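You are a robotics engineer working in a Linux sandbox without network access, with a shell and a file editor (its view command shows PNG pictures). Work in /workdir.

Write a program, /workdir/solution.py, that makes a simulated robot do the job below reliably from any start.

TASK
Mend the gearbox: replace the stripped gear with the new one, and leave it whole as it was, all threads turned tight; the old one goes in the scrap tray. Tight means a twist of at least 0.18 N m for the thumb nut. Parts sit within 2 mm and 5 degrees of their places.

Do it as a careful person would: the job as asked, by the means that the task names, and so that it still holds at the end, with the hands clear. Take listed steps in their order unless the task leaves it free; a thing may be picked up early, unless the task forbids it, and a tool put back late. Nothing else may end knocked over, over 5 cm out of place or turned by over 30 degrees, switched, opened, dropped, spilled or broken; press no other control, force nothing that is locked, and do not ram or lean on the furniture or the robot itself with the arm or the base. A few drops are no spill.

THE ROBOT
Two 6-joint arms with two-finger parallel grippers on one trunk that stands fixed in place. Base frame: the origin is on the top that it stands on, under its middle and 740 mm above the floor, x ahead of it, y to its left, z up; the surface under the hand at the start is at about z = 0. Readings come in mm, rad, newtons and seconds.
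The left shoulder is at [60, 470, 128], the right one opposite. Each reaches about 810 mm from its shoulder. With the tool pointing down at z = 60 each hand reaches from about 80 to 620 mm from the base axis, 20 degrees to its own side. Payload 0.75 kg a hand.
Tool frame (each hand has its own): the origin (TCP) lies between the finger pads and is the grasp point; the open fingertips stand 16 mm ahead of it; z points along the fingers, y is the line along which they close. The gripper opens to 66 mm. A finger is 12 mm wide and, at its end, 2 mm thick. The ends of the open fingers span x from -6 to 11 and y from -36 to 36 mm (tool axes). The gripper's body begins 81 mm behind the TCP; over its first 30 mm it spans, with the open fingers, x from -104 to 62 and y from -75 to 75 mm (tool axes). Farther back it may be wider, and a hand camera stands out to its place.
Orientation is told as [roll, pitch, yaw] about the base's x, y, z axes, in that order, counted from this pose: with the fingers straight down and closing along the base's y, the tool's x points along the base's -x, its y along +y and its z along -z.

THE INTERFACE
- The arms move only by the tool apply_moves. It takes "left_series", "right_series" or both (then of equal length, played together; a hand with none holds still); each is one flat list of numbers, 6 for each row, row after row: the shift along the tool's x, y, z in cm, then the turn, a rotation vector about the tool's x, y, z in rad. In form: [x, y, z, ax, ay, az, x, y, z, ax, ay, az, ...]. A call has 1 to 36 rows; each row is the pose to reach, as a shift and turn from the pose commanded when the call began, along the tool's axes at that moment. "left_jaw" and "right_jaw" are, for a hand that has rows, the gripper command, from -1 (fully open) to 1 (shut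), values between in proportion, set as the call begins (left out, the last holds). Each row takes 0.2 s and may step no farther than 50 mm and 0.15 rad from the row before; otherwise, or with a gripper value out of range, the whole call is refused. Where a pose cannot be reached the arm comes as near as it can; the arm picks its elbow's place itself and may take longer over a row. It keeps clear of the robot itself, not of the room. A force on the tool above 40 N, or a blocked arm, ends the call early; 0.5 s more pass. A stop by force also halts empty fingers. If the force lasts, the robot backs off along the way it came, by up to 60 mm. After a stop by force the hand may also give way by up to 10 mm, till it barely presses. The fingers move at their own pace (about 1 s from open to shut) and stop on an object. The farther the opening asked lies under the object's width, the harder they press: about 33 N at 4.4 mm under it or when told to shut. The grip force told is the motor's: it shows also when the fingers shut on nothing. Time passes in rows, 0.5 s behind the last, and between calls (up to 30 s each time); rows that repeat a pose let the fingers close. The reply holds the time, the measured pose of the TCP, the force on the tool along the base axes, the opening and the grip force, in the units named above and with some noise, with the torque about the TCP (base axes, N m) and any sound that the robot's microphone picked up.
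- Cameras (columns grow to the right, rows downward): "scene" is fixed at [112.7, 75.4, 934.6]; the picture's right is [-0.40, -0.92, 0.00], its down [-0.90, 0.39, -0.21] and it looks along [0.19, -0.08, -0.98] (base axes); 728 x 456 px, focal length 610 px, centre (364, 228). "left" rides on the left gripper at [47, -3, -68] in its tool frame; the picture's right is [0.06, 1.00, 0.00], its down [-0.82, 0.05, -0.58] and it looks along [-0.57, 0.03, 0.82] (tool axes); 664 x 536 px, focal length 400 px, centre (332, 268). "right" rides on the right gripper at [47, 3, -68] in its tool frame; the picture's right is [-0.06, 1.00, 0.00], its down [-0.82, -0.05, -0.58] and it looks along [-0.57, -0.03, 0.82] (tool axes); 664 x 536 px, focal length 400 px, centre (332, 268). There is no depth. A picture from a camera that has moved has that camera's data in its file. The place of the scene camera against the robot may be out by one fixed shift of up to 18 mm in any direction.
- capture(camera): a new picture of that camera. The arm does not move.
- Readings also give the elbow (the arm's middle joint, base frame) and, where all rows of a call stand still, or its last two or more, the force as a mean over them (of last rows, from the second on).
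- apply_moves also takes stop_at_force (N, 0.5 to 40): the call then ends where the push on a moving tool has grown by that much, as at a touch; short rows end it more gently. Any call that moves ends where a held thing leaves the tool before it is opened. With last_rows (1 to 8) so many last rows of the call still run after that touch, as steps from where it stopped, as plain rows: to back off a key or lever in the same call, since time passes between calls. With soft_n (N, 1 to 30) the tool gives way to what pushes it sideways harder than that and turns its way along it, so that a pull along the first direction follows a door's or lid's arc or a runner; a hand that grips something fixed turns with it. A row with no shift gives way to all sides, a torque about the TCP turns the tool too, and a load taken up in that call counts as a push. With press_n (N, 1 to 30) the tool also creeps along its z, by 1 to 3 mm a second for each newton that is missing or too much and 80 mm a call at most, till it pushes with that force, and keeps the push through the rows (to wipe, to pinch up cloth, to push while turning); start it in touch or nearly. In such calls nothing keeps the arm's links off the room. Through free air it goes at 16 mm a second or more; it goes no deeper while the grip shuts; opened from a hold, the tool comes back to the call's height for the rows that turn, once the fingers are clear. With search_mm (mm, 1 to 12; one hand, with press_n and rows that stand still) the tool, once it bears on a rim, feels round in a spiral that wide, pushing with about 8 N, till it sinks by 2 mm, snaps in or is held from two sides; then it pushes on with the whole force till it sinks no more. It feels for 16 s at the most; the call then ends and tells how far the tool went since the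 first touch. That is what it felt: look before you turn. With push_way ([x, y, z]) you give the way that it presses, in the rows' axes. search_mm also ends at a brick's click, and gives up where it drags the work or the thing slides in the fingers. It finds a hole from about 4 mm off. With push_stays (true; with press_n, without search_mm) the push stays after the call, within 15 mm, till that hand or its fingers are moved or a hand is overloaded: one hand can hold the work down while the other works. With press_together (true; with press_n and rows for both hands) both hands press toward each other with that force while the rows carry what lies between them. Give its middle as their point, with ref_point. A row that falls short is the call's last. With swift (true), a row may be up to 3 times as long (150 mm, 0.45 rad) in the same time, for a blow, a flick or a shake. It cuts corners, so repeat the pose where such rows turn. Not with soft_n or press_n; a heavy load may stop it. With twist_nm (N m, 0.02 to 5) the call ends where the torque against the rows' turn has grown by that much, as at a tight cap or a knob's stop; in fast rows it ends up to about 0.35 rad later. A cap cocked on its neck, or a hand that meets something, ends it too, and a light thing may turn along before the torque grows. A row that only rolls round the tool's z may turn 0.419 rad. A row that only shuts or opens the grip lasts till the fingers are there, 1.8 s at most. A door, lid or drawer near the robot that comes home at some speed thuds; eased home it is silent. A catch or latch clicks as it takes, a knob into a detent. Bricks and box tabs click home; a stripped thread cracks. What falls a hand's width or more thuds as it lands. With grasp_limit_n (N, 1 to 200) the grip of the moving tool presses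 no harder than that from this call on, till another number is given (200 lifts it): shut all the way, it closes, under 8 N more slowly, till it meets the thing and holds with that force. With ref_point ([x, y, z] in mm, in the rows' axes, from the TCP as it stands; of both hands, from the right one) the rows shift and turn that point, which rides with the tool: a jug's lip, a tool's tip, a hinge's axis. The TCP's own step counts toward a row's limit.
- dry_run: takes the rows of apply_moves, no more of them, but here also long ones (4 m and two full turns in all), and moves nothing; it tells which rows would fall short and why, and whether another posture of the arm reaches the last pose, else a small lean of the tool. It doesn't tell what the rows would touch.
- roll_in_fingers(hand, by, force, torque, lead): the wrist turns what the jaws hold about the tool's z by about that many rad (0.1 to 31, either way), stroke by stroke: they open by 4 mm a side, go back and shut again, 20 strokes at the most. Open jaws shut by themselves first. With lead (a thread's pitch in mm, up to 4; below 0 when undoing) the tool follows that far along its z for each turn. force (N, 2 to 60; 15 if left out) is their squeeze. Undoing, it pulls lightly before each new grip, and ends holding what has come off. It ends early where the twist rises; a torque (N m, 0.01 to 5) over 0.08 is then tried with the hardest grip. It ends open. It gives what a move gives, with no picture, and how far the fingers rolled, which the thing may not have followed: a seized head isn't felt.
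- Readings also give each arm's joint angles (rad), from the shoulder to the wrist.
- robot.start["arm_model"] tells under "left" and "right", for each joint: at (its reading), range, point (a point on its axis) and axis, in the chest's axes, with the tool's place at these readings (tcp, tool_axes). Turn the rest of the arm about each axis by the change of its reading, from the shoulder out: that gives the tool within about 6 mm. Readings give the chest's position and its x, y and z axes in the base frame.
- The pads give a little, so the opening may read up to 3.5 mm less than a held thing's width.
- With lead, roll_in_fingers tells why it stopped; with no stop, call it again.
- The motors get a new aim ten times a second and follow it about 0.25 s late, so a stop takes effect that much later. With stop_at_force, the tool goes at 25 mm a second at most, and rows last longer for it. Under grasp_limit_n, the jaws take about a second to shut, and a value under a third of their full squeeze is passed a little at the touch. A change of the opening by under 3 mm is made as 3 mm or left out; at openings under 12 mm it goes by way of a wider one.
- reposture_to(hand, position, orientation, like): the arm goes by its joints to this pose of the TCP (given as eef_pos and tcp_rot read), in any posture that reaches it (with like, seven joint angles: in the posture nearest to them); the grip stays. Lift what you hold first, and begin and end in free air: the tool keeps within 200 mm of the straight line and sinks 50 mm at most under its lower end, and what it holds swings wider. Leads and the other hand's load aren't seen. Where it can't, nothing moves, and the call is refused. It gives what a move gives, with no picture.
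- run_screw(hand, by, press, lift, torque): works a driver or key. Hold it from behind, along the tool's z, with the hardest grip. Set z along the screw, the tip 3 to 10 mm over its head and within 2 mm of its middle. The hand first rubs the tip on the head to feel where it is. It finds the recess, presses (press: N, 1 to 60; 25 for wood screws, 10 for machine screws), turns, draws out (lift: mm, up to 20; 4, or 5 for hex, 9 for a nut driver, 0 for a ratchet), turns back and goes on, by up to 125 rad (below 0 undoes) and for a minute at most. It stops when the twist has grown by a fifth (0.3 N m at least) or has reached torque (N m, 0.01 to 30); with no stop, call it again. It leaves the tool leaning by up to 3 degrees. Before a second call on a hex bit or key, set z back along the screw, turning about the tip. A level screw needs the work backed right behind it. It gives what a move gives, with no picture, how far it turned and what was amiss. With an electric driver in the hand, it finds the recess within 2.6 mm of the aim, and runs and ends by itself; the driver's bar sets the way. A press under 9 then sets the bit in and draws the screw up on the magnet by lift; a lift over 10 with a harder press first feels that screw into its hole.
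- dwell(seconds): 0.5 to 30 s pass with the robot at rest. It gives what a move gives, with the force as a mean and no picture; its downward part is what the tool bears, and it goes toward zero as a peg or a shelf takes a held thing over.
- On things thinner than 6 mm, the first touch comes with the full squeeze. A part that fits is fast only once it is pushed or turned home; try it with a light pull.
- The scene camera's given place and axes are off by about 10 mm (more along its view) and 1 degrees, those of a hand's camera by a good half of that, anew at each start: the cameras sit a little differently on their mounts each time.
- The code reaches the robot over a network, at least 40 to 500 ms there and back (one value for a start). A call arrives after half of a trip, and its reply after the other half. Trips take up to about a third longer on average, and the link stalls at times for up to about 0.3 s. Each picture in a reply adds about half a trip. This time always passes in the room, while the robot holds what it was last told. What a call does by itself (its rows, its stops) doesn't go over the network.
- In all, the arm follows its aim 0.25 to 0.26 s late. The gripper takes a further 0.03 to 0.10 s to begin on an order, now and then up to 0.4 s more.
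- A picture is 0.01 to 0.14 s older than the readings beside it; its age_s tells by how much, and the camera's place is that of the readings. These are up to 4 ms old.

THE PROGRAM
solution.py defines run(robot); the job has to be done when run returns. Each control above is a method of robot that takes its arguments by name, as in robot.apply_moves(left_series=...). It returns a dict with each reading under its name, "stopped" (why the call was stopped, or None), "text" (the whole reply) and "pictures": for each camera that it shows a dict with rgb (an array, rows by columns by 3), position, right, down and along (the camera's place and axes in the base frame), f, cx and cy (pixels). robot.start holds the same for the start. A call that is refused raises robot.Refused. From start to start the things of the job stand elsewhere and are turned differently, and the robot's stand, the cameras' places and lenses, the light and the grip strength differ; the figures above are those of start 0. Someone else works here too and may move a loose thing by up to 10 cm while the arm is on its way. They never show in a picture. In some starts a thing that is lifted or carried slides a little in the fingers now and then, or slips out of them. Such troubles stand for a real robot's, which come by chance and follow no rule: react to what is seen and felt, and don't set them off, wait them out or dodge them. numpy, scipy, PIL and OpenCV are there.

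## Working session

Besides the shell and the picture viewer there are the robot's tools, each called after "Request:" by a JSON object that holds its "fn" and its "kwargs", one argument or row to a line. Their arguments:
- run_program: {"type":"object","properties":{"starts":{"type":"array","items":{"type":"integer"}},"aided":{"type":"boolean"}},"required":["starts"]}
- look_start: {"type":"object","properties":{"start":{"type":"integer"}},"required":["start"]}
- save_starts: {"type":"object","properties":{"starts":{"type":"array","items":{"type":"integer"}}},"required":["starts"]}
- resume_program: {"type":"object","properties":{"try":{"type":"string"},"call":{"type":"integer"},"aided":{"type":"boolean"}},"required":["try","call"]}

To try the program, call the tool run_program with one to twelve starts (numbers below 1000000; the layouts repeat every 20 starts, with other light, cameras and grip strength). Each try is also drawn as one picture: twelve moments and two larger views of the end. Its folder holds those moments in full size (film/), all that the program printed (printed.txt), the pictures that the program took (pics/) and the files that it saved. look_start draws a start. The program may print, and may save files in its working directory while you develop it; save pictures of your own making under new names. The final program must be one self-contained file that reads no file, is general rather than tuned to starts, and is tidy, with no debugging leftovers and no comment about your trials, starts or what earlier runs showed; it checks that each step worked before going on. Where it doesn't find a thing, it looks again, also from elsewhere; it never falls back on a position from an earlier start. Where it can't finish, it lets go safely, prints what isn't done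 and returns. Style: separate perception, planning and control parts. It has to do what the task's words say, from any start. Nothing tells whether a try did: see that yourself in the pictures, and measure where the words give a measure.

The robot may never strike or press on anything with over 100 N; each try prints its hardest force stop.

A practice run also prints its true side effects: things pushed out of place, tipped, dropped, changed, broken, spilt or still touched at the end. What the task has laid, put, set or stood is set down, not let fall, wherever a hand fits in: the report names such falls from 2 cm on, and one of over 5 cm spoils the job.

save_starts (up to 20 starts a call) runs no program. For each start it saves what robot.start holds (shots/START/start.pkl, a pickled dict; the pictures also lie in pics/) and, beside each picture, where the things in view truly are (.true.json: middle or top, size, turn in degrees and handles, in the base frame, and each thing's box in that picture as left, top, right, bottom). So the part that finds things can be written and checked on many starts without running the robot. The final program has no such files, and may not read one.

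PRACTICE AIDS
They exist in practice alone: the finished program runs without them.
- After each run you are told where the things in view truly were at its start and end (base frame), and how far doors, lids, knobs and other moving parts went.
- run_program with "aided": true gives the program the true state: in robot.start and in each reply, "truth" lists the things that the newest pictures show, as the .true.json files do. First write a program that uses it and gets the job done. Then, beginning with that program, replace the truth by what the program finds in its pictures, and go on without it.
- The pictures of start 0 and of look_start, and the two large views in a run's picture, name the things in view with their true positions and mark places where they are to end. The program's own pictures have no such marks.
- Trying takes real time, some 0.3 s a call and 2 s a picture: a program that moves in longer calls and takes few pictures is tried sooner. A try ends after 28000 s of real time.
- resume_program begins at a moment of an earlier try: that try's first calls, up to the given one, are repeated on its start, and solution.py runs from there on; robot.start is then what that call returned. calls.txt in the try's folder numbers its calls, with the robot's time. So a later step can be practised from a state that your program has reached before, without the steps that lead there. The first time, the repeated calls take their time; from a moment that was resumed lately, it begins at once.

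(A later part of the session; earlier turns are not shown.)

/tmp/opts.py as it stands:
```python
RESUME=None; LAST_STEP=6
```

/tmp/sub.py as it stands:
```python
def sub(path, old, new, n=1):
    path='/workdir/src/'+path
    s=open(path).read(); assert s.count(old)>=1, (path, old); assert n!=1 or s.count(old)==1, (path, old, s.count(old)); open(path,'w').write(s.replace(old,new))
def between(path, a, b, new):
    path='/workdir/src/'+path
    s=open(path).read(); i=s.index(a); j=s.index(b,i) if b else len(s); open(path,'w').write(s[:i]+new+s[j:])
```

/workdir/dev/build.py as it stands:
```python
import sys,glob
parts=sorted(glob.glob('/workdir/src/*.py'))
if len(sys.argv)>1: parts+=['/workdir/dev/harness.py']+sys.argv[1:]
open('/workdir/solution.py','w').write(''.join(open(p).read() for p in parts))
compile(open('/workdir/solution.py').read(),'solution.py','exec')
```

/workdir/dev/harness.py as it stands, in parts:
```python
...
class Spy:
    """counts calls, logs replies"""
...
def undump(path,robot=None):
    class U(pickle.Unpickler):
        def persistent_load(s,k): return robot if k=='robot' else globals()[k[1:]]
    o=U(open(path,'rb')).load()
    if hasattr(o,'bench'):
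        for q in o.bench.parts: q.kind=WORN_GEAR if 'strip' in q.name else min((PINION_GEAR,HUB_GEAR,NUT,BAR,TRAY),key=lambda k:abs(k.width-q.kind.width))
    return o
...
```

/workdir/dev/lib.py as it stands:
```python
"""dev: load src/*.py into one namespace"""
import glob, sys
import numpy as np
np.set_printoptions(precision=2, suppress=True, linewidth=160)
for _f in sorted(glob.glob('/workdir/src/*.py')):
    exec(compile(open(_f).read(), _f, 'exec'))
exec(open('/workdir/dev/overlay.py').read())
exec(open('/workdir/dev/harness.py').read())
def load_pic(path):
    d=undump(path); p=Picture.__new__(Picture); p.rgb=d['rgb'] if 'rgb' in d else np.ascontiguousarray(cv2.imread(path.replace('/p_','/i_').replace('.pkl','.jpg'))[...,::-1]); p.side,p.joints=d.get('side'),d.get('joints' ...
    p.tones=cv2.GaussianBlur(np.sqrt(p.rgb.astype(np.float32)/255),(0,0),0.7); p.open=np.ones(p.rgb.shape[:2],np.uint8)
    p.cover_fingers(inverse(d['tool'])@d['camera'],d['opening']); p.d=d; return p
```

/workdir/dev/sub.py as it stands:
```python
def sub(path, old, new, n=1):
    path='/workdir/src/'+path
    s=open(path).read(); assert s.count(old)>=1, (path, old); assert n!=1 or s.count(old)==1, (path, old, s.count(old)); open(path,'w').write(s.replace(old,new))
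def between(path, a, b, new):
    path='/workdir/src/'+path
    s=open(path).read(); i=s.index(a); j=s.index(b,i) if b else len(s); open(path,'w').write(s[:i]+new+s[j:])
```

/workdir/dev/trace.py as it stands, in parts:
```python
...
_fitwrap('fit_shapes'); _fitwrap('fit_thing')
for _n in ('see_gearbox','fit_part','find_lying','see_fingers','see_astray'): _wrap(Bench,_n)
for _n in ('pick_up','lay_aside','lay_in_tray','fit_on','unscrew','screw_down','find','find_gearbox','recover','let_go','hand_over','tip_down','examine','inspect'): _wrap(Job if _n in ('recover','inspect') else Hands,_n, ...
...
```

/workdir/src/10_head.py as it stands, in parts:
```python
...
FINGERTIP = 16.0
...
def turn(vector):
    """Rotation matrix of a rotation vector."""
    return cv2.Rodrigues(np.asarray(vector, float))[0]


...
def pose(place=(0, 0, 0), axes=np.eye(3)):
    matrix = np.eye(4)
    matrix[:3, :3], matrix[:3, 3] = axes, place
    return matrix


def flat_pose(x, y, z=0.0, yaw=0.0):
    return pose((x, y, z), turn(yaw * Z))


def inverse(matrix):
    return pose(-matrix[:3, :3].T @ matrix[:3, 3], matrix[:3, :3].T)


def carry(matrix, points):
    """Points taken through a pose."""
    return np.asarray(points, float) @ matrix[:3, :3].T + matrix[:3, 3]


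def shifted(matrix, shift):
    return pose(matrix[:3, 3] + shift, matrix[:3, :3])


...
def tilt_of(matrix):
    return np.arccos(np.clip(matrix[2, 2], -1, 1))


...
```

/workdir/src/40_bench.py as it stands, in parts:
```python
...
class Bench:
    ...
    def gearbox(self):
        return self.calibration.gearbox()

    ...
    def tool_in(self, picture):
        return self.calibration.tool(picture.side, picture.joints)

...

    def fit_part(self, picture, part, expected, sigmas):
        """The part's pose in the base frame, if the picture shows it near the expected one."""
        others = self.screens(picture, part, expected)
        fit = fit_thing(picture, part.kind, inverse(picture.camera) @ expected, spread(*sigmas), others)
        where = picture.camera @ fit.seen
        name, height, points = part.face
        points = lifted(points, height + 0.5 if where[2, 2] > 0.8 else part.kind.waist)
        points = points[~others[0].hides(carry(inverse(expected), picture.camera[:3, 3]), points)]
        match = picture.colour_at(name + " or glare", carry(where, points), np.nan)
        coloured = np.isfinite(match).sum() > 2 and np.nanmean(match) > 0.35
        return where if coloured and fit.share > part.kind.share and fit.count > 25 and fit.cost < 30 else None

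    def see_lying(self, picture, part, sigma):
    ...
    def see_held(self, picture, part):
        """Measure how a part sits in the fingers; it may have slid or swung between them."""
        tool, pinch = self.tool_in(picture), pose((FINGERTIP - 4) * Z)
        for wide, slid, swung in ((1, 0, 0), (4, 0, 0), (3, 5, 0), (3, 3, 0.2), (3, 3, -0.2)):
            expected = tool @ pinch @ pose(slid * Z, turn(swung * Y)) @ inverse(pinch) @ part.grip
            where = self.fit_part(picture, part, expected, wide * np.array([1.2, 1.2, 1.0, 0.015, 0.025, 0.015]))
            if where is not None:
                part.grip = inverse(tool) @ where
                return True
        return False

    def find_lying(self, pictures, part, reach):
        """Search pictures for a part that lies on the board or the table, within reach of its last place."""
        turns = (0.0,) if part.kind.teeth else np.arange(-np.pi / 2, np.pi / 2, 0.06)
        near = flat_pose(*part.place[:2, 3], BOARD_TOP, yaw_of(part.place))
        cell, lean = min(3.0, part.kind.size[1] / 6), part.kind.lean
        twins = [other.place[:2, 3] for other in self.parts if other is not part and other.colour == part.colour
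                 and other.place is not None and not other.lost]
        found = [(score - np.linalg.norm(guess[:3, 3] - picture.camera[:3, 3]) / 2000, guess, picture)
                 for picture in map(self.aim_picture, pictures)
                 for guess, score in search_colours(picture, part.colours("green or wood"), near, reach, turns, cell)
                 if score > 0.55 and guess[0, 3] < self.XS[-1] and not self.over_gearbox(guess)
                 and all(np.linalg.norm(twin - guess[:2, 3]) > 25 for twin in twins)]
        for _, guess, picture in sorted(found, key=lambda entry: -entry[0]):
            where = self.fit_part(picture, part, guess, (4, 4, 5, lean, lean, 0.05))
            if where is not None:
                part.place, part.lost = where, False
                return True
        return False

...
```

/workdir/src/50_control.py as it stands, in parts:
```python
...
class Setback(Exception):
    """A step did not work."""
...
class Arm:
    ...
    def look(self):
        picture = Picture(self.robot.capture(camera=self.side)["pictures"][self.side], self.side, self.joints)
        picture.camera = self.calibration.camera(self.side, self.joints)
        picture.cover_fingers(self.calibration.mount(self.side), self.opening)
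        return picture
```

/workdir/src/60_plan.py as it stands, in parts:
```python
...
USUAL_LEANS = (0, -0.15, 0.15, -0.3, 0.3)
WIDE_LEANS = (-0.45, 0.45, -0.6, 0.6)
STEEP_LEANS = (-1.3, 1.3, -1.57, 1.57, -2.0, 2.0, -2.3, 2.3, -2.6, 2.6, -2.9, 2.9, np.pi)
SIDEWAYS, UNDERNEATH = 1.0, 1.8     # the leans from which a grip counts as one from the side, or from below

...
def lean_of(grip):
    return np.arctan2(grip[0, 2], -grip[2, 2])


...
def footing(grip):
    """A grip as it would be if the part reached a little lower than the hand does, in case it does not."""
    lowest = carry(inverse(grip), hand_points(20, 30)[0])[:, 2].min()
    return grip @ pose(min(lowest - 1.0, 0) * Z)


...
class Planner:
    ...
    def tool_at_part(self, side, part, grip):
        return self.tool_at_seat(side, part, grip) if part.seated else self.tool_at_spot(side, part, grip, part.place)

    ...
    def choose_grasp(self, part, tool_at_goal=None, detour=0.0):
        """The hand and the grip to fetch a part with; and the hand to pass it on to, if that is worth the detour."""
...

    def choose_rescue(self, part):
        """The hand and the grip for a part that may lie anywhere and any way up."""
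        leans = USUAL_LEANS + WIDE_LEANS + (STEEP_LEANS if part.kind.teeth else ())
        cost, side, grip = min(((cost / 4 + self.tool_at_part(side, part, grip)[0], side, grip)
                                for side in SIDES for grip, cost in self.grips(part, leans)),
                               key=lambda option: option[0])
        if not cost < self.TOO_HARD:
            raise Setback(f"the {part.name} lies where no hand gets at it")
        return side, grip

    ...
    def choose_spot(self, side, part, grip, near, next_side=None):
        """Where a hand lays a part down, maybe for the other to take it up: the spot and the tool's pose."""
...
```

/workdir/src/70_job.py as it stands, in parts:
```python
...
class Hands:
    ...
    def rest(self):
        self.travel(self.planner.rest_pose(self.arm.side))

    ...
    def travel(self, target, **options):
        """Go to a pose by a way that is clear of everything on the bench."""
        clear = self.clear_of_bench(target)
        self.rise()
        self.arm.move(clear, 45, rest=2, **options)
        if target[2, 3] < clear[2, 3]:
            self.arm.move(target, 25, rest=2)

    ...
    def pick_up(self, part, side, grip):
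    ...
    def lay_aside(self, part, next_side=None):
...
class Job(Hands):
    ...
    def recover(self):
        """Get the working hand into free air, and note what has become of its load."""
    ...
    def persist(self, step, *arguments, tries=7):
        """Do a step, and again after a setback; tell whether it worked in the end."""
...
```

```bash
cd /workdir && cat > /tmp/e.py <<'E'
exec(open('/workdir/dev/sub.py').read())
between('60_plan.py','    def choose_rescue','        if not cost < self.TOO_HARD:\n            raise Setback(f"the {part.name} lies','''    def choose_rescue(self, part):
        """The hand and the grip for a part that may lie anywhere and any way up. The bar may be taken off-centre."""
        leans = USUAL_LEANS + WIDE_LEANS + (STEEP_LEANS if part.kind.teeth else ())
        grips = [(grip @ pose(shift * X), cost / 4 + (shift / 15) ** 2)
                 for grip, cost in self.grips(part, leans) for shift in ((0,) if part.kind.teeth else BAR_SHIFTS)]
        cost, side, grip = min(((cost + self.tool_at_part(side, part, grip)[0], side, grip)
                                for side in SIDES for grip, cost in grips), key=lambda option: option[0])
''')
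sub('60_plan.py','''SIDEWAYS, UNDERNEATH =''','''BAR_SHIFTS = (0, -15, 15, -30, 30, -45, 45, -60, 60)
SIDEWAYS, UNDERNEATH =''')
E
python3 /tmp/e.py; cat > /tmp/a.py <<'E'
exec(open('/workdir/dev/lib.py').read())
import json
job=undump('/workdir/runs/042_start317/'+[f for f in sorted(os.listdir('/workdir/runs/042_start317')) if f.startswith('ck_')][0])
import re
n=re.search(r'#(\d+) t\d+ == STEP 3',open('/workdir/runs/042_start317/trace.txt').read()).group(1)
job=undump('/workdir/runs/042_start317/ck_%s.pkl'%n); b,p=job.bench,job.planner
true=flat_pose(338,45,0,np.radians(-108)); shift=b.gearbox@inverse(true)
for tilt in (0.45,0.53):
  for roll in (0,.2,-.2):
    w=shift@pose((343,140,67),turn(np.radians(-87)*Z)@turn(-tilt*Y)@turn(roll*X))@pose(-4*Z)
    b.bar.seated=False; b.bar.place=w; b.bar.astray=True; t=time.time()
    try:
        side,grip=p.choose_rescue(b.bar); c,tool=p.tool_at_part(side,b.bar,grip)
        print(tilt,roll,carry(w,(-108,0,0)),side,inverse(grip)[:3,3],'lean %.2f cost %.1f'%(lean_of(grip),c),'%.1fs'%(time.time()-t))
        s,tl=p.choose_spot(side,b.bar,footing(grip),w); print('   spot',s[:3,3],np.degrees(tilt_of(tl)))
    except Setback as e: print(e)
E
python3 /tmp/a.py; ls -d runs/03[6-9]_* runs/042_* | awk '{n=substr($0,length($0)-2)%20; if(!(n in s)||1){s[n]++; if(s[n]<=2)print}}' > /tmp/l.txt; wc -l < /tmp/l.txt; (python3 dev/t4.py $(head -20 /tmp/l.txt) > /tmp/o1.txt & python3 dev/t4.py $(tail -n +21 /tmp/l.txt) runs/042_start313 > /tmp/o2.txt; wait); cat /tmp/o1.txt /tmp/o2.txt | cut -c1-230
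```

```text
0.45 0 [343.16 231.5   16.42] left [-13.66   0.    18.37] lean 0.15 cost 0.1 2.2s
   spot [364. 267.  10.] 171.40563307303762
0.45 0.2 [343.95 231.57  16.49] left [-13.66   0.    18.37] lean 0.15 cost 0.3 2.4s
   spot [364. 267.  10.] 171.40563307303762
0.45 -0.2 [342.36 231.51  16.49] left [-13.66   0.    18.37] lean 0.15 cost 0.4 2.0s
   spot [364. 267.  10.] 171.40563307303762
0.53 0 [343.32 227.16   8.95] left [-13.66   0.    18.37] lean 0.15 cost 0.6 2.1s
   spot [364. 267.  10.] 171.40563307303762
0.53 0.2 [344.12 227.23   9.02] left [-13.66   0.    18.37] lean 0.15 cost 1.2 2.4s
   spot [364. 267.  10.] 171.40563307303762
0.53 -0.2 [342.53 227.17   9.02] left [-13.66   0.    18.37] lean 0.15 cost 1.3 2.2s
   spot [364. 267.  10.] 171.40563307303762
34
160 7.8s lefN:L>(292,333) rigN:R>(229,-138) bar:L>(289,240) red:L>(331,384) blu:L>(364,216) str:L>(136,3t) str:R new:L~0.23 blu:L red:L bar:L~0.15!3 lefN:L rigN:R
161 5.0s lefN:L>(253,261) rigN:R>(289,-132) bar:L>(172,168t) red:L>(310,336) blu:L>(385,186) str:L>(169,3t) str:R new:L~0.02 blu:L red:L bar:L~0.15!2 lefN:L rigN:R
164 4.4s lefN:L>(277,102) rigN:R>(286,-186) bar:R~0.15>(202,-168t) red:R>(289,-252) blu:R~0.15>(133,-150t) str:L~0.15>(169,0t) str:R new:L~0.06 blu:R~0.15 red:R bar:R~0.15!3>!3 lefN:L rigN:R
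166 4.7s lefN:L>(355,291) rigN:R!6>(247,-72) bar:L>(226,219) red:L>(136,153t) blu:L>(133,75t) str:L>(220,3) str:R new:L blu:L red:L bar:L~0.15!2 lefN:L rigN:R>!6
168 4.6s lefN:L>(394,237) rigN:R!2>(283,-69) bar:L~0.15>(379,345) red:L~0.15!7>(283,189) blu:L~0.15>(187,90t) str:L>(169,3t) str:R new:L~0.15 blu:L~0.15 red:L~0.15>!7 bar:L~0.15!3 lefN:L rigN:R>!2
169 6.4s lefN:R!6>(349,-255) rigN:R>(244,-282) bar:R>(148,-147t) red:R>(136,15t) blu:R>(238,-348) str:R new:L~0.07>(226,3) new:R blu:R red:R bar:R~0.15!2 lefN:R>!6 rigN:R
173 4.8s lefN:L>(346,216) rigN:R>(247,-159) bar:L>(280,246) red:R>(145,-117t) blu:L>(133,81t) str:L>(139,-6t) str:R new:L~0.07 blu:L red:R bar:L~0.15!3 lefN:L rigN:R
174 4.9s lefN:L>(343,195) rigN:R>(280,-177) bar:L>(265,240) red:R>(280,-243) blu:L!2>(184,93t) str:L>(169,0t) str:R new:L blu:L>!2 red:R bar:L~0.15!3 lefN:L rigN:R
175 5.2s lefN:L>(319,117) rigN:R>(280,-159) bar:R~0.30>(187,-180t) red:R~0.15>(280,-228) blu:R~0.30>(289,-330t) str:L~0.15!4>(169,0t) str:R new:L~0.17>!4 blu:R~0.30 red:R~0.15 bar:R~0.15!11>!8 lefN:L rigN:R
177 6.1s lefN:L>(265,156) rigN:R>(274,-150) bar:L>(364,267) red:R~0.15>(283,-216) blu:L>(265,300) str:L>(169,3t) str:R new:L blu:L red:R~0.15 bar:L~0.15!3 lefN:L rigN:R
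178 5.7s lefN:L>(319,126) rigN:R>(244,-267) bar:R>(151,-171t) red:R>(421,-228) blu:R>(139,84t) str:R new:L~0.21>!5 blu:R~0.15 red:R bar:R~0.15!2 lefN:L rigN:R
179 6.0s lefN:L>(394,288) rigN:R!12>(280,-66) bar:L>(196,165t) red:L>(343,333) blu:L>(274,363) str:L>(169,3t) str:R new:L~0.06 blu:L red:L bar:L~0.15!2 lefN:L rigN:R>!12
180 5.7s lefN:L>(298,342) rigN:R>(226,-135) bar:L>(286,240) red:L>(346,387) blu:L>(364,219) str:L>(136,3t) str:R new:L~0.22 blu:L red:L bar:L~0.15!3 lefN:L rigN:R
182 5.0s lefN:L>(232,249) rigN:R>(232,-84) bar:L>(145,168t) red:L>(235,333) blu:L>(346,255) str:L>(142,3t) str:R new:L~0.03 blu:L red:L bar:L~0.15!2 lefN:L rigN:R
183 4.3s lefN:L>(355,348) rigN:R>(301,-138) bar:L>(355,285) red:L>(190,87t) blu:L>(160,156t) str:L>(169,3t) str:R new:L~0.19 blu:L red:L bar:L~0.15!2 lefN:L rigN:R
185 4.1s lefN:L>(214,246) rigN:R>(295,-108) bar:L>(139,171t) red:L>(313,270) blu:L>(355,30) str:L>(127,3t) str:R new:L~0.08 blu:L!2 red:L bar:L~0.15!2 lefN:L rigN:R
187 4.0s lefN:L>(223,237) rigN:R>(328,-129) bar:L>(142,168t) red:L>(358,258) blu:L>(130,6t) str:L>(217,-30) str:R new:L blu:L red:L bar:L~0.15!2 lefN:L rigN:R
190 3.9s lefN:L>(388,267) rigN:R>(286,-117) bar:L>(262,237) red:L~0.15>(187,87t) blu:L>(181,165t) str:L>(169,3t) str:R new:L blu:L red:L~0.15 bar:L~0.15!2 lefN:L rigN:R
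191 4.6s lefN:L>(274,183) rigN:R>(232,-219) bar:R>(145,-162t) red:R>(349,-87) blu:R>(415,-165) str:R new:L~0.22 blu:R red:R bar:R~0.15!2 lefN:L rigN:R
192 4.1s lefN:L>(265,252) rigN:R>(292,-144) bar:L>(187,168t) red:L>(340,246) blu:L>(385,306) str:L>(169,3t) str:R new:L~0.08 blu:L red:L bar:L~0.15!2 lefN:L rigN:R
195 10.5s lefN:L>(388,195) rigN:R>(283,-162) bar:R~0.30>(187,-180t) red:R~0.15>(280,-231) blu:R~0.30>(289,-330t) str:L~0.15!4>(169,0t) str:R new:L~0.16>!4 blu:R~0.30 red:R~0.15 bar:R~0.15!11>!8 lefN:L rigN:R
196 9.7s lefN:L>(400,210) rigN:R>(274,-93) bar:L~0.15>(271,252) red:R~0.15!2>(286,-162) blu:L~0.15>(385,342) str:L>(169,0t) str:R new:L blu:L~0.15 red:R~0.15>!2 bar:L~0.15!3 lefN:L rigN:R
197 9.9s lefN:L>(262,150) rigN:R>(274,-150) bar:L>(364,267) red:R~0.15>(283,-213) blu:L>(259,294) str:L>(169,3t) str:R new:L~0.06 blu:L red:R~0.15 bar:L~0.15!3 lefN:L rigN:R
199 10.3s lefN:L>(394,288) rigN:R!13>(283,-69) bar:L>(196,165t) red:L>(349,342) blu:L>(127,129t) str:L>(169,3t) str:R new:L blu:L red:L bar:L~0.15!2 lefN:L rigN:R>!13
201 10.2s lefN:L>(250,261) rigN:R>(271,-126) bar:L>(169,168t) red:L>(307,336) blu:L>(385,189) str:L>(169,3t) str:R new:L blu:L red:L bar:L~0.15!2 lefN:L rigN:R
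202 9.9s lefN:L>(229,243) rigN:R>(235,-87) bar:L>(145,168t) red:L>(235,330) blu:L>(349,255) str:L>(142,3t) str:R new:L blu:L red:L bar:L~0.15!2 lefN:L rigN:R
204 6.7s lefN:L>(277,105) rigN:R>(295,-204) bar:R~0.15>(199,-168t) red:R>(289,-270) blu:R~0.15!2>(130,-81t) str:L~0.15>(169,0t) str:R new:L~0.09 blu:R~0.15>!2 red:R bar:R~0.15!3>!3 lefN:L rigN:R
206 6.3s lefN:L>(355,291) rigN:R!7>(256,-72) bar:L>(229,219) red:L>(364,369) blu:L>(136,153t) str:L>(223,3) str:R new:L blu:L red:L bar:L~0.15!3 lefN:L rigN:R>!7
208 5.1s lefN:L>(394,237) rigN:R!2>(286,-84) bar:L~0.15>(184,165t) red:L~0.15!6>(280,195) blu:L~0.15>(394,309) str:L>(169,0t) str:R new:L~0.13 blu:L~0.15 red:L~0.15>!6 bar:L~0.15!3 lefN:L rigN:R>!2
209 4.6s lefN:R!6>(352,-255) rigN:R>(244,-285) bar:R>(148,-144t) red:R>(136,18t) blu:R>(424,-279) str:R new:L>(226,3) new:R blu:R red:R bar:R~0.15!2 lefN:R>!6 rigN:R
213 4.1s lefN:L>(346,216) rigN:R>(247,-159) bar:L>(277,243) red:R>(145,-117t) blu:L>(133,81t) str:L>(139,-6t) str:R new:L~0.09 blu:L red:R bar:L~0.15!3 lefN:L rigN:R
218 4.7s lefN:L>(322,126) rigN:R>(244,-267) bar:R>(154,-171t) red:R>(424,-228) blu:R>(232,66) str:R new:L~0.26>!6 blu:R~0.15!3 red:R bar:R~0.15!2 lefN:L rigN:R
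230 4.0s lefN:L>(388,267) rigN:R>(301,-126) bar:L>(262,228) red:L~0.15>(187,84t) blu:L>(181,162t) str:L>(169,3t) str:R new:L blu:L red:L~0.15 bar:L~0.15!2 lefN:L rigN:R
323 4.2s lefN:L>(355,348) rigN:R>(298,-138) bar:L>(355,285) red:L>(190,87t) blu:L>(160,156t) str:L>(169,3t) str:R new:L~0.19 blu:L red:L bar:L~0.15!2 lefN:L rigN:R
313 4.0s lefN:L>(346,216) rigN:R>(232,-150) bar:L>(289,252) red:R>(148,-126t) blu:L>(133,87t) str:L>(139,3t) str:R new:L~0.08 blu:L red:R bar:L~0.15!3 lefN:L rigN:R
```

```bash
cd /workdir && cat dev/drops.py dev/x22.py dev/d.sh; grep STEP runs/042_start317/trace.txt; grep -n "Setback\|!!" -B12 -A14 runs/042_start317/trace.txt | cut -c1-190
```

```text
# ---------------------------------------------------------------- dev: let go of the load at a random row, then photograph where it went
import random
_D=dict(at=None)
_send0=Arm._send
def _send2(a,rows,opening=None,**k):
    job=_JOB[0]; moving=np.abs(np.array(rows)[:,:3]).max()>3
    if _D['at'] is not None and a.load and job.held and moving and opening is None:
        if _D['at']<len(rows):
            n=_D['at']; _D['at']=None; w=a.load; part=job.held
            _send0(a,rows[:n+1],**k); a.load=None
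            _send0(a,[np.zeros(6)]*2,opening=w+7); _send0(a,[np.zeros(6)]*5,opening=0); a.load=w
            say('DROP',part.name,'from',(inverse(job.bench.gearbox)@a.tool@part.grip)[:3,3].round(0))
            raise Setback('the part slipped out of the fingers')
        _D['at']-=len(rows)
    return _send0(a,rows,opening,**k)
Arm._send=_send2
TN={'left nut':'thumb nut','right nut':'thumb nut','bar':'bridge bar'}
def true_part(robot,part):
    T=[t for t in robot.truth if t['name']==TN.get(part.name,part.name)]
    if part.kind is NUT:
        job=_JOB[0]; other=[n for n in job.bench.nuts if n is not part][0]; o=job.bench.pose_of(other)
        if o is not None and not other.lost: T=[t for t in T if np.linalg.norm(np.array(t['centre'][:2])-o[:2,3])>18 or abs(t['centre'][2]-o[2,3]-7)>12]
    return min(T,key=lambda t:np.linalg.norm(np.array(t['centre'][:2])-part.place[:2,3])) if T else None

# ---------------------------------------------------------------- dev: random drops during the whole job
_th=Hands.take_hold; _RND=[None]; _ND=[0]
def _th2(h,part,where):
    _th(h,part,where); r=_R[0]
    if _RND[0] is None: _RND[0]=random.Random(int(abs(r.start['left_eef_pos'][0]*1000+r.start['right_eef_pos'][1]*77))+SEED)
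    rnd=_RND[0]; _D['at']=None
    if _ND[0]<MAXDROPS and rnd.random()<PDROP:
        _D['at']=rnd.choice((rnd.randrange(2,9),rnd.randrange(2,9),rnd.randrange(5,30),rnd.randrange(10,50))); _ND[0]+=1
Hands.take_hold=_th2
Hands.find=(lambda f: lambda s,p: (f(s,p),_told(s,p))[0])(Hands.find)
def _told(job,part):
    b=job.bench; w=b.pose_of(part); keep=part.place; part.place=w; t=true_part(_R[0],part); part.place=keep
    say('FOUND',part.name,carry(inverse(b.gearbox),carry(w,part.kind.size[2]/2*Z)).round(0),'%.0f'%np.degrees(tilt_of(w)),'seated'*part.seated,'TRUE',t and carry(inverse(b.gearbox),t['centre']).round(0),t and t.get('tilt'))
#!/bin/bash
# d.sh seed pdrop maxdrops [run call] : traced build with own random drops
cd /workdir
if [ -n "$4" ]; then R="('$4',$5)"; else R=None; fi
echo "RESUME=$R; LAST_STEP=99; SEED=$1; PDROP=$2; MAXDROPS=$3" > /tmp/opts.py
python3 dev/build.py /tmp/opts.py dev/trace.py dev/drops.py dev/x22.py
#1 t2 == STEP 0 survey CK
#32 t91 == STEP 1 take_out left nut CK
#122 t243 == STEP 2 take_out right nut CK
#222 t407 == STEP 3 take_out bar CK
#245 t445 == STEP 4 take_out red gear CK
#266 t481 == STEP 5 take_out blue gear CK
#288 t519 == STEP 6 scrap stripped gear CK
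179-#304 t547 > let_go stripped gear
180-#308 t552   fit_part  stripped gear [168.7   3.5   0.4]  = [168.6   3.7   0.7] [0.74 n236 c0 d(-0.2 -0.1 0.3|0.0 0.1)]
181-#308 t552   choose_grasp stripped gear  = right [ 0.  0. 24.] None
182-#308 t552 > pick_up stripped gear right [ 0.  0. 24.]
183-#313 t565   fit_part  stripped gear [168.6   3.7   0.7]  = [169.2   4.1   0.5] [0.77 n264 c0 d(-0.3 0.7 -0.2|-0.1 -0.2)]
184-#315 t567   fit_part  stripped gear [169.2   4.1   0.5]  = [169.3   4.2  -0.1] [0.71 n220 c0 d(-0.1 0.1 -0.6|-0.2 0.1)]
185-#317 t570   settle 1 0.66 stretch 497
186-#318 t571   settle 0 0.14 stretch 498
187-#321 t576   fit_part  stripped gear [169.6   4.9 117. ]  = [169.6   5.1 114.7] [0.66 n180 c5 d(-0.3 0.0 -2.3|0.1 0.0)]
188-#321 t576 > lay_in_tray stripped gear
189-#325 t582   fit_part  stripped gear [ 375.2 -201.3   60.2]  = [ 375.8 -203.    60.5] [0.45 n181 c4 d(1.4 1.1 0.3|-1.0 0.7)]
190-#325 t582   fit_part  scrap tray [ 376.3 -200.4    8.6]  = [ 378.2 -198.4    5.8] [0.94 n80 c2 d(-2.0 -1.8 -2.9|-0.4 -1.3)]
191:#327 t586 !! lay_in_tray something is in the way under the stripped gear
192-#327 t586 > recover
193-#329 t592 > lay_aside stripped gear
194-#329 t592   choose_spot right stripped gear [ 1.  -1.6 25.3] [ 378.8 -198.3  118.3] None = [ 190. -198.    0.] [ 188.2 -196.4   25.2]
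195-#332 t597   fit_part  stripped gear [ 189.8 -196.7   24.9]  = None [0.31 n183 c1 d(0.4 0.1 -0.1|-0.4 1.1)]
196-#332 t597   fit_part  stripped gear [ 189.8 -196.7   24.9]  = [ 188.1 -195.9   19.5] [0.61 n185 c2 d(-1.2 -1.4 -5.4|-0.8 -1.0)]
197-#333 t600 > let_go stripped gear
198-#337 t604   fit_part  stripped gear [ 189.9 -196.4    0.1]  = [ 189.7 -196.5    0.2] [0.74 n255 c0 d(-0.0 -0.2 0.1|0.2 -0.2)]
199-#337 t604   choose_grasp stripped gear  = right [ 0.  0. 24.] None
200-#337 t604 > pick_up stripped gear right [ 0.  0. 24.]
201-#341 t610   fit_part  stripped gear [ 189.7 -196.5    0.2]  = [ 189.3 -196.7    0.3] [0.77 n264 c0 d(0.1 -0.4 0.1|-0.2 0.2)]
202-#343 t613   fit_part  stripped gear [ 189.3 -196.7    0.3]  = [ 189.5 -196.5    0.4] [0.69 n223 c0 d(-0.1 0.2 0.1|-0.0 -0.1)]
203-#345 t616   settle 1 0.48 stretch 318
204-#346 t617   settle 0 0.00 stretch 318
205-#349 t622   fit_part  stripped gear [ 189.9 -196.4  122.2]  = [ 189.9 -196.3  122. ] [0.64 n177 c0 d(-0.1 0.1 -0.2|-0.1 0.2)]
```

```bash
cd /workdir && cat > /tmp/a.py <<'E'
import re,glob,collections,numpy as np
S=collections.defaultdict(list)
for f in glob.glob('/workdir/runs/03[6-9]_*/trace.txt')+glob.glob('/workdir/runs/042_*/trace.txt'):
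    held=None
    for l in open(f):
        if '> pick_up' in l: st=0; held=re.search(r'pick_up (.*?) (left|right) \[',l).group(1); got=False
        if 'settle' in l and held: got=True
        if '> let_go' in l or '!!' in l: held=None
        m=re.search(r'fit_part  (.*?) \[.*= \[.*\] \[(\d\.\d\d) n(\d+)',l)
        if m and held==m.group(1) and got and float(re.search(r'= \[ *\S+ +\S+ +(\S+?) *\]',l).group(1))>(106 if 'nut' in held else 20): S[held.split()[-1] if 'nut' in held else held].append(float(m.group(2)))
for k,v in S.items(): print(k,len(v),np.percentile(v,[0,1,2,5,10,25,50,90]).round(2))
E
python3 /tmp/a.py; cat dev/z8.py
```

```text
nut 410 [0.82 0.88 0.92 0.94 0.95 0.96 0.97 0.99]
bar 334 [0.88 0.89 0.9  0.92 0.93 0.95 0.96 0.98]
red gear 308 [0.87 0.9  0.92 0.92 0.93 0.95 0.96 0.99]
blue gear 297 [0.89 0.9  0.9  0.91 0.92 0.94 0.96 0.98]
stripped gear 224 [0.45 0.55 0.59 0.61 0.64 0.67 0.7  0.76]
new gear 196 [0.77 0.79 0.81 0.83 0.84 0.88 0.92 0.96]
exec(open('/workdir/dev/lib.py').read())
import json
from PIL import Image
def load(n,run='040_start303'):
    d=json.load(open('runs/%s/pics/%s.json'%(run,n))); d['rgb']=np.array(Image.open('runs/%s/pics/%s.png'%(run,n)).convert('RGB')); return Picture(d,'left')
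mount=pose((47,-3,-68),Rotation.from_matrix(np.array([[0.06,1,0],[-0.82,0.05,-0.58],[-0.57,0.03,0.82]]).T).as_matrix())
p=load('395_left'); fit=fit_shapes(p,finger_shapes(35.9),inverse(mount),spread(5,5,7,.01,.01,.01)); mount=inverse(fit.seen); print(fit.share,mount[:3,3])
for n in ('402_left','406_left','423_left'):
    p=load(n); p.cover_fingers(mount,15.9)
    for lean in (-0.3,-0.15,0,0.15):
      for wide in (1,4):
        g=grip_for(PINION_GEAR,lean); fit=fit_thing(p,PINION_GEAR,inverse(mount)@g,spread(*wide*np.array([1.2,1.2,1,.015,.025,.015])))
        w=p.camera@fit.seen; pts=lifted(PINION_GEAR.face[1],6.5); m=p.colour_at('white or glare',carry(w,pts),np.nan)
        a=carry(fit.seen,pts); a=a[p.shows(a)]; c,r=p.pixels(a).round().astype(int).T
        print(n,lean,wide,'%.2f n%d c%.0f'%(fit.share,fit.count,fit.cost),'lean %.2f'%lean_of(mount@fit.seen),(mount@fit.seen)[:3,3],'colour %.2f'%np.nanmean(m),p.tints[r,c].mean(0))
print()
pinch=pose(12*Z)
for n in ('402_left','406_left'):
  p=load(n); p.cover_fingers(mount,15.9)
  for lean in (-0.3,-0.15,0,0.15,0.3):
    o=[]
    for yaw in (0,0.5,1.1,1.6,2.3):
      g=grip_for(PINION_GEAR,lean)@flat_pose(0,0,0,yaw)
      for k,(wide,slid,swung) in enumerate(((1, 0, 0), (4, 0, 0), (3, 5, 0), (3, 3, 0.2), (3, 3, -0.2))):
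        e=pinch@pose(slid*Z,turn(swung*Y))@inverse(pinch)@g
        fit=fit_thing(p,PINION_GEAR,inverse(mount)@e,spread(*wide*np.array([1.2,1.2,1,.015,.025,.015])))
        if fit.share>.65 and fit.cost<30: o.append('%d:%.2f/%.2f'%(k,fit.share,lean_of(turned_like(mount@fit.seen,pose())))); break
      else: o.append('-')
    print(n,lean,*o)
```

```bash
cd /workdir && cat > /tmp/e.py <<'E'
exec(open('/workdir/dev/sub.py').read())
sub('40_bench.py','''    def fit_part(self, picture, part, expected, sigmas):
        """The part's pose in the base frame, if the picture shows it near the expected one."""
''','''    def rate_part(self, picture, part, expected, sigmas):
        """Fit a part near an expected pose: how sure the fit is (at most 1; above 0 it counts), and the pose."""
''')
sub('40_bench.py','''        return where if coloured and fit.share > part.kind.share and fit.count > 25 and fit.cost < 30 else None
''','''        sound = coloured and fit.count > 25 and fit.cost < 30
        return sound * (fit.share - part.kind.share) / (1 - part.kind.share), where

    def fit_part(self, picture, part, expected, sigmas):
        """The part's pose in the base frame, if the picture shows it near the expected one."""
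        sureness, where = self.rate_part(picture, part, expected, sigmas)
        return where if sureness > 0 else None
''')
between('40_bench.py','        tool, pinch = self.tool_in(picture)','    def find_lying','''        tool, pinch, fits = self.tool_in(picture), pose((FINGERTIP - 4) * Z), []
        sigmas = np.array([1.2, 1.2, 1.0, 0.015, 0.025, 0.015])
        for wide, slid, swung in ((1, 0, 0), (4, 0, 0), (3, 5, 0), (3, 3, 0.2), (3, 3, -0.2)):
            expected = tool @ pinch @ pose(slid * Z, turn(swung * Y)) @ inverse(pinch) @ part.grip
            fits.append(self.rate_part(picture, part, expected, wide * sigmas))
            if fits[-1][0] > 0.3:
                break
        sureness, where = max(fits, key=lambda fit: fit[0])
        if sureness > 0:
            part.grip = inverse(tool) @ where
        return sureness > 0

''')
E
python3 /tmp/e.py
sed -i "s/for _n in ('see_gearbox','fit_part',/for _n in ('see_gearbox','rate_part',/" dev/trace.py
cat > dev/x23.py <<'E'

# ---------------------------------------------------------------- dev: off-centre grips on the bar
def run(robot):
    robot=_R[0]=Spy(robot,RESUME[1]); job=_JOB[0]=undump('/workdir/runs/%s/ck_%d.pkl'%RESUME,robot); bar=job.bench.bar
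    for shift in (30,-45,60,-60):
        try:
            side,grip,_=job.planner.choose_grasp(bar); grip=grip@pose(shift*X)
            job.pick_up(bar,side,grip); o='shift %d lean %.2f -> %.2f'%(shift,lean_of(grip),lean_of(bar.grip))
            job.travel(shifted(job.arm.tool,(0,-60,30))); job.travel(shifted(job.arm.tool,(0,60,-30))); job.bench.see_held(job.arm.look(),bar); o+=' -> %.2f'%lean_of(bar.grip)
            job.lay_aside(bar); print(o,'laid',bar.place[:3,3])
        except Setback as e:
            print(shift,e); job.recover(); job.persist(job.retrieve,bar)
    job.rest()
E
echo "RESUME=('042_start317',245); LAST_STEP=99" > /tmp/opts.py; python3 dev/build.py /tmp/opts.py dev/trace.py dev/x23.py
```

```text
(no output)
```

Request:
{"fn": "resume_program", "kwargs": {
  "try": "042_start317",
  "call": 245,
  "aided": true
}}

```text
start 317: the program ran to its end; ended at 613 s after 108 calls; force stops 0; side effects: none; picture: runs/043_start317/film.png
truly, at the start (base frame, mm): gearbox housing middle [351.0, 30.0, 58.0], turned -108.0 degrees; new gear middle [225.0, 221.0, 20.0], turned 151.0 degrees; blue gear middle [338.0, 45.0, 65.0], turned -108.0 degrees; red gear middle [326.0, 8.0, 73.0], turned -108.0 degrees; bridge bar middle [338.0, 45.0, 89.0], turned -108.0 degrees; thumb nut middle [367.0, 134.0, 100.0], turned -108.0 degrees; thumb nut middle [309.0, -44.0, 100.0], turned -108.0 degrees; stripped gear middle [350.0, 82.0, 57.0], turned -108.0 degrees; scrap top [377.0, -195.0, 14.0], turned -87.0 degrees; repair board middle [361.0, 73.0, 9.0], turned -87.0 degrees; scrap tray middle [377.0, -195.0, 23.0], turned -87.0 degrees; gearbox leaflet middle [651.0, 5.0, 133.0], turned -85.0 degrees; duster middle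 [424.0, -471.0, 16.0], its own corners [[346.0, -521.0, 1.0], [319.0, -445.0, 10.0], [513.0, -461.0, 1.0], [427.0, -560.0, 4.0]], 30% lying open
truly, at the end (base frame, mm): gearbox housing middle [351.0, 30.0, 58.0], turned -108.0 degrees; new gear middle [225.0, 221.0, 20.0], turned 151.0 degrees; blue gear middle [338.0, 45.0, 65.0], turned -108.0 degrees; red gear middle [326.0, 8.0, 73.0], turned -108.0 degrees; bridge bar middle [353.0, 296.0, 14.0], turned -7.0 degrees; thumb nut middle [258.0, 153.0, 17.0], turned -167.0 degrees; thumb nut middle [282.0, -151.0, 17.0], turned 172.0 degrees; stripped gear middle [350.0, 82.0, 57.0], turned -108.0 degrees; scrap top [377.0, -195.0, 14.0], turned -87.0 degrees; duster middle [424.0, -471.0, 16.0], its own corners [[346.0, -521.0, 1.0], [319.0, -445.0, 10.0], [513.0, -461.0, 1.0], [427.0, -560.0, 4.0]], 30% lying open; orange club t-shirt middle [400.0, 563.0, 39.0], its own corners (two of the hem, then the upper outer ends) [[405.0, 644.0, 6.0], [423.0, 568.0, 5.0], [302.0, 547.0, 5.0], [473.0, 624.0, 7.0]], the middle of its top edge [348.0, 471.0, 6.0], 17% lying open; scrap tray middle [377.0, -195.0, 23.0], turned -87.0 degrees; laundry tub middle [390.0, 572.0, 45.0], turned 180.0 degrees; repair board middle [361.0, 73.0, 9.0], turned -87.0 degrees
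shift 30 lean 0.15 -> 0.15 -> 0.15 laid [363.1  277.9   11.34]
shift -45 lean 0.00 -> 0.00 -> 0.00 laid [364.32 291.24  10.81]
shift 60 lean 0.15 -> 0.15 -> 0.15 laid [360.61 289.81  10.69]
shift -60 lean 0.15 -> 0.16 -> 0.16 laid [358.97 292.98  10.74]
```

```bash
cd /workdir
dev/d.sh 11 0.25 3
```

```text
(no output)
```

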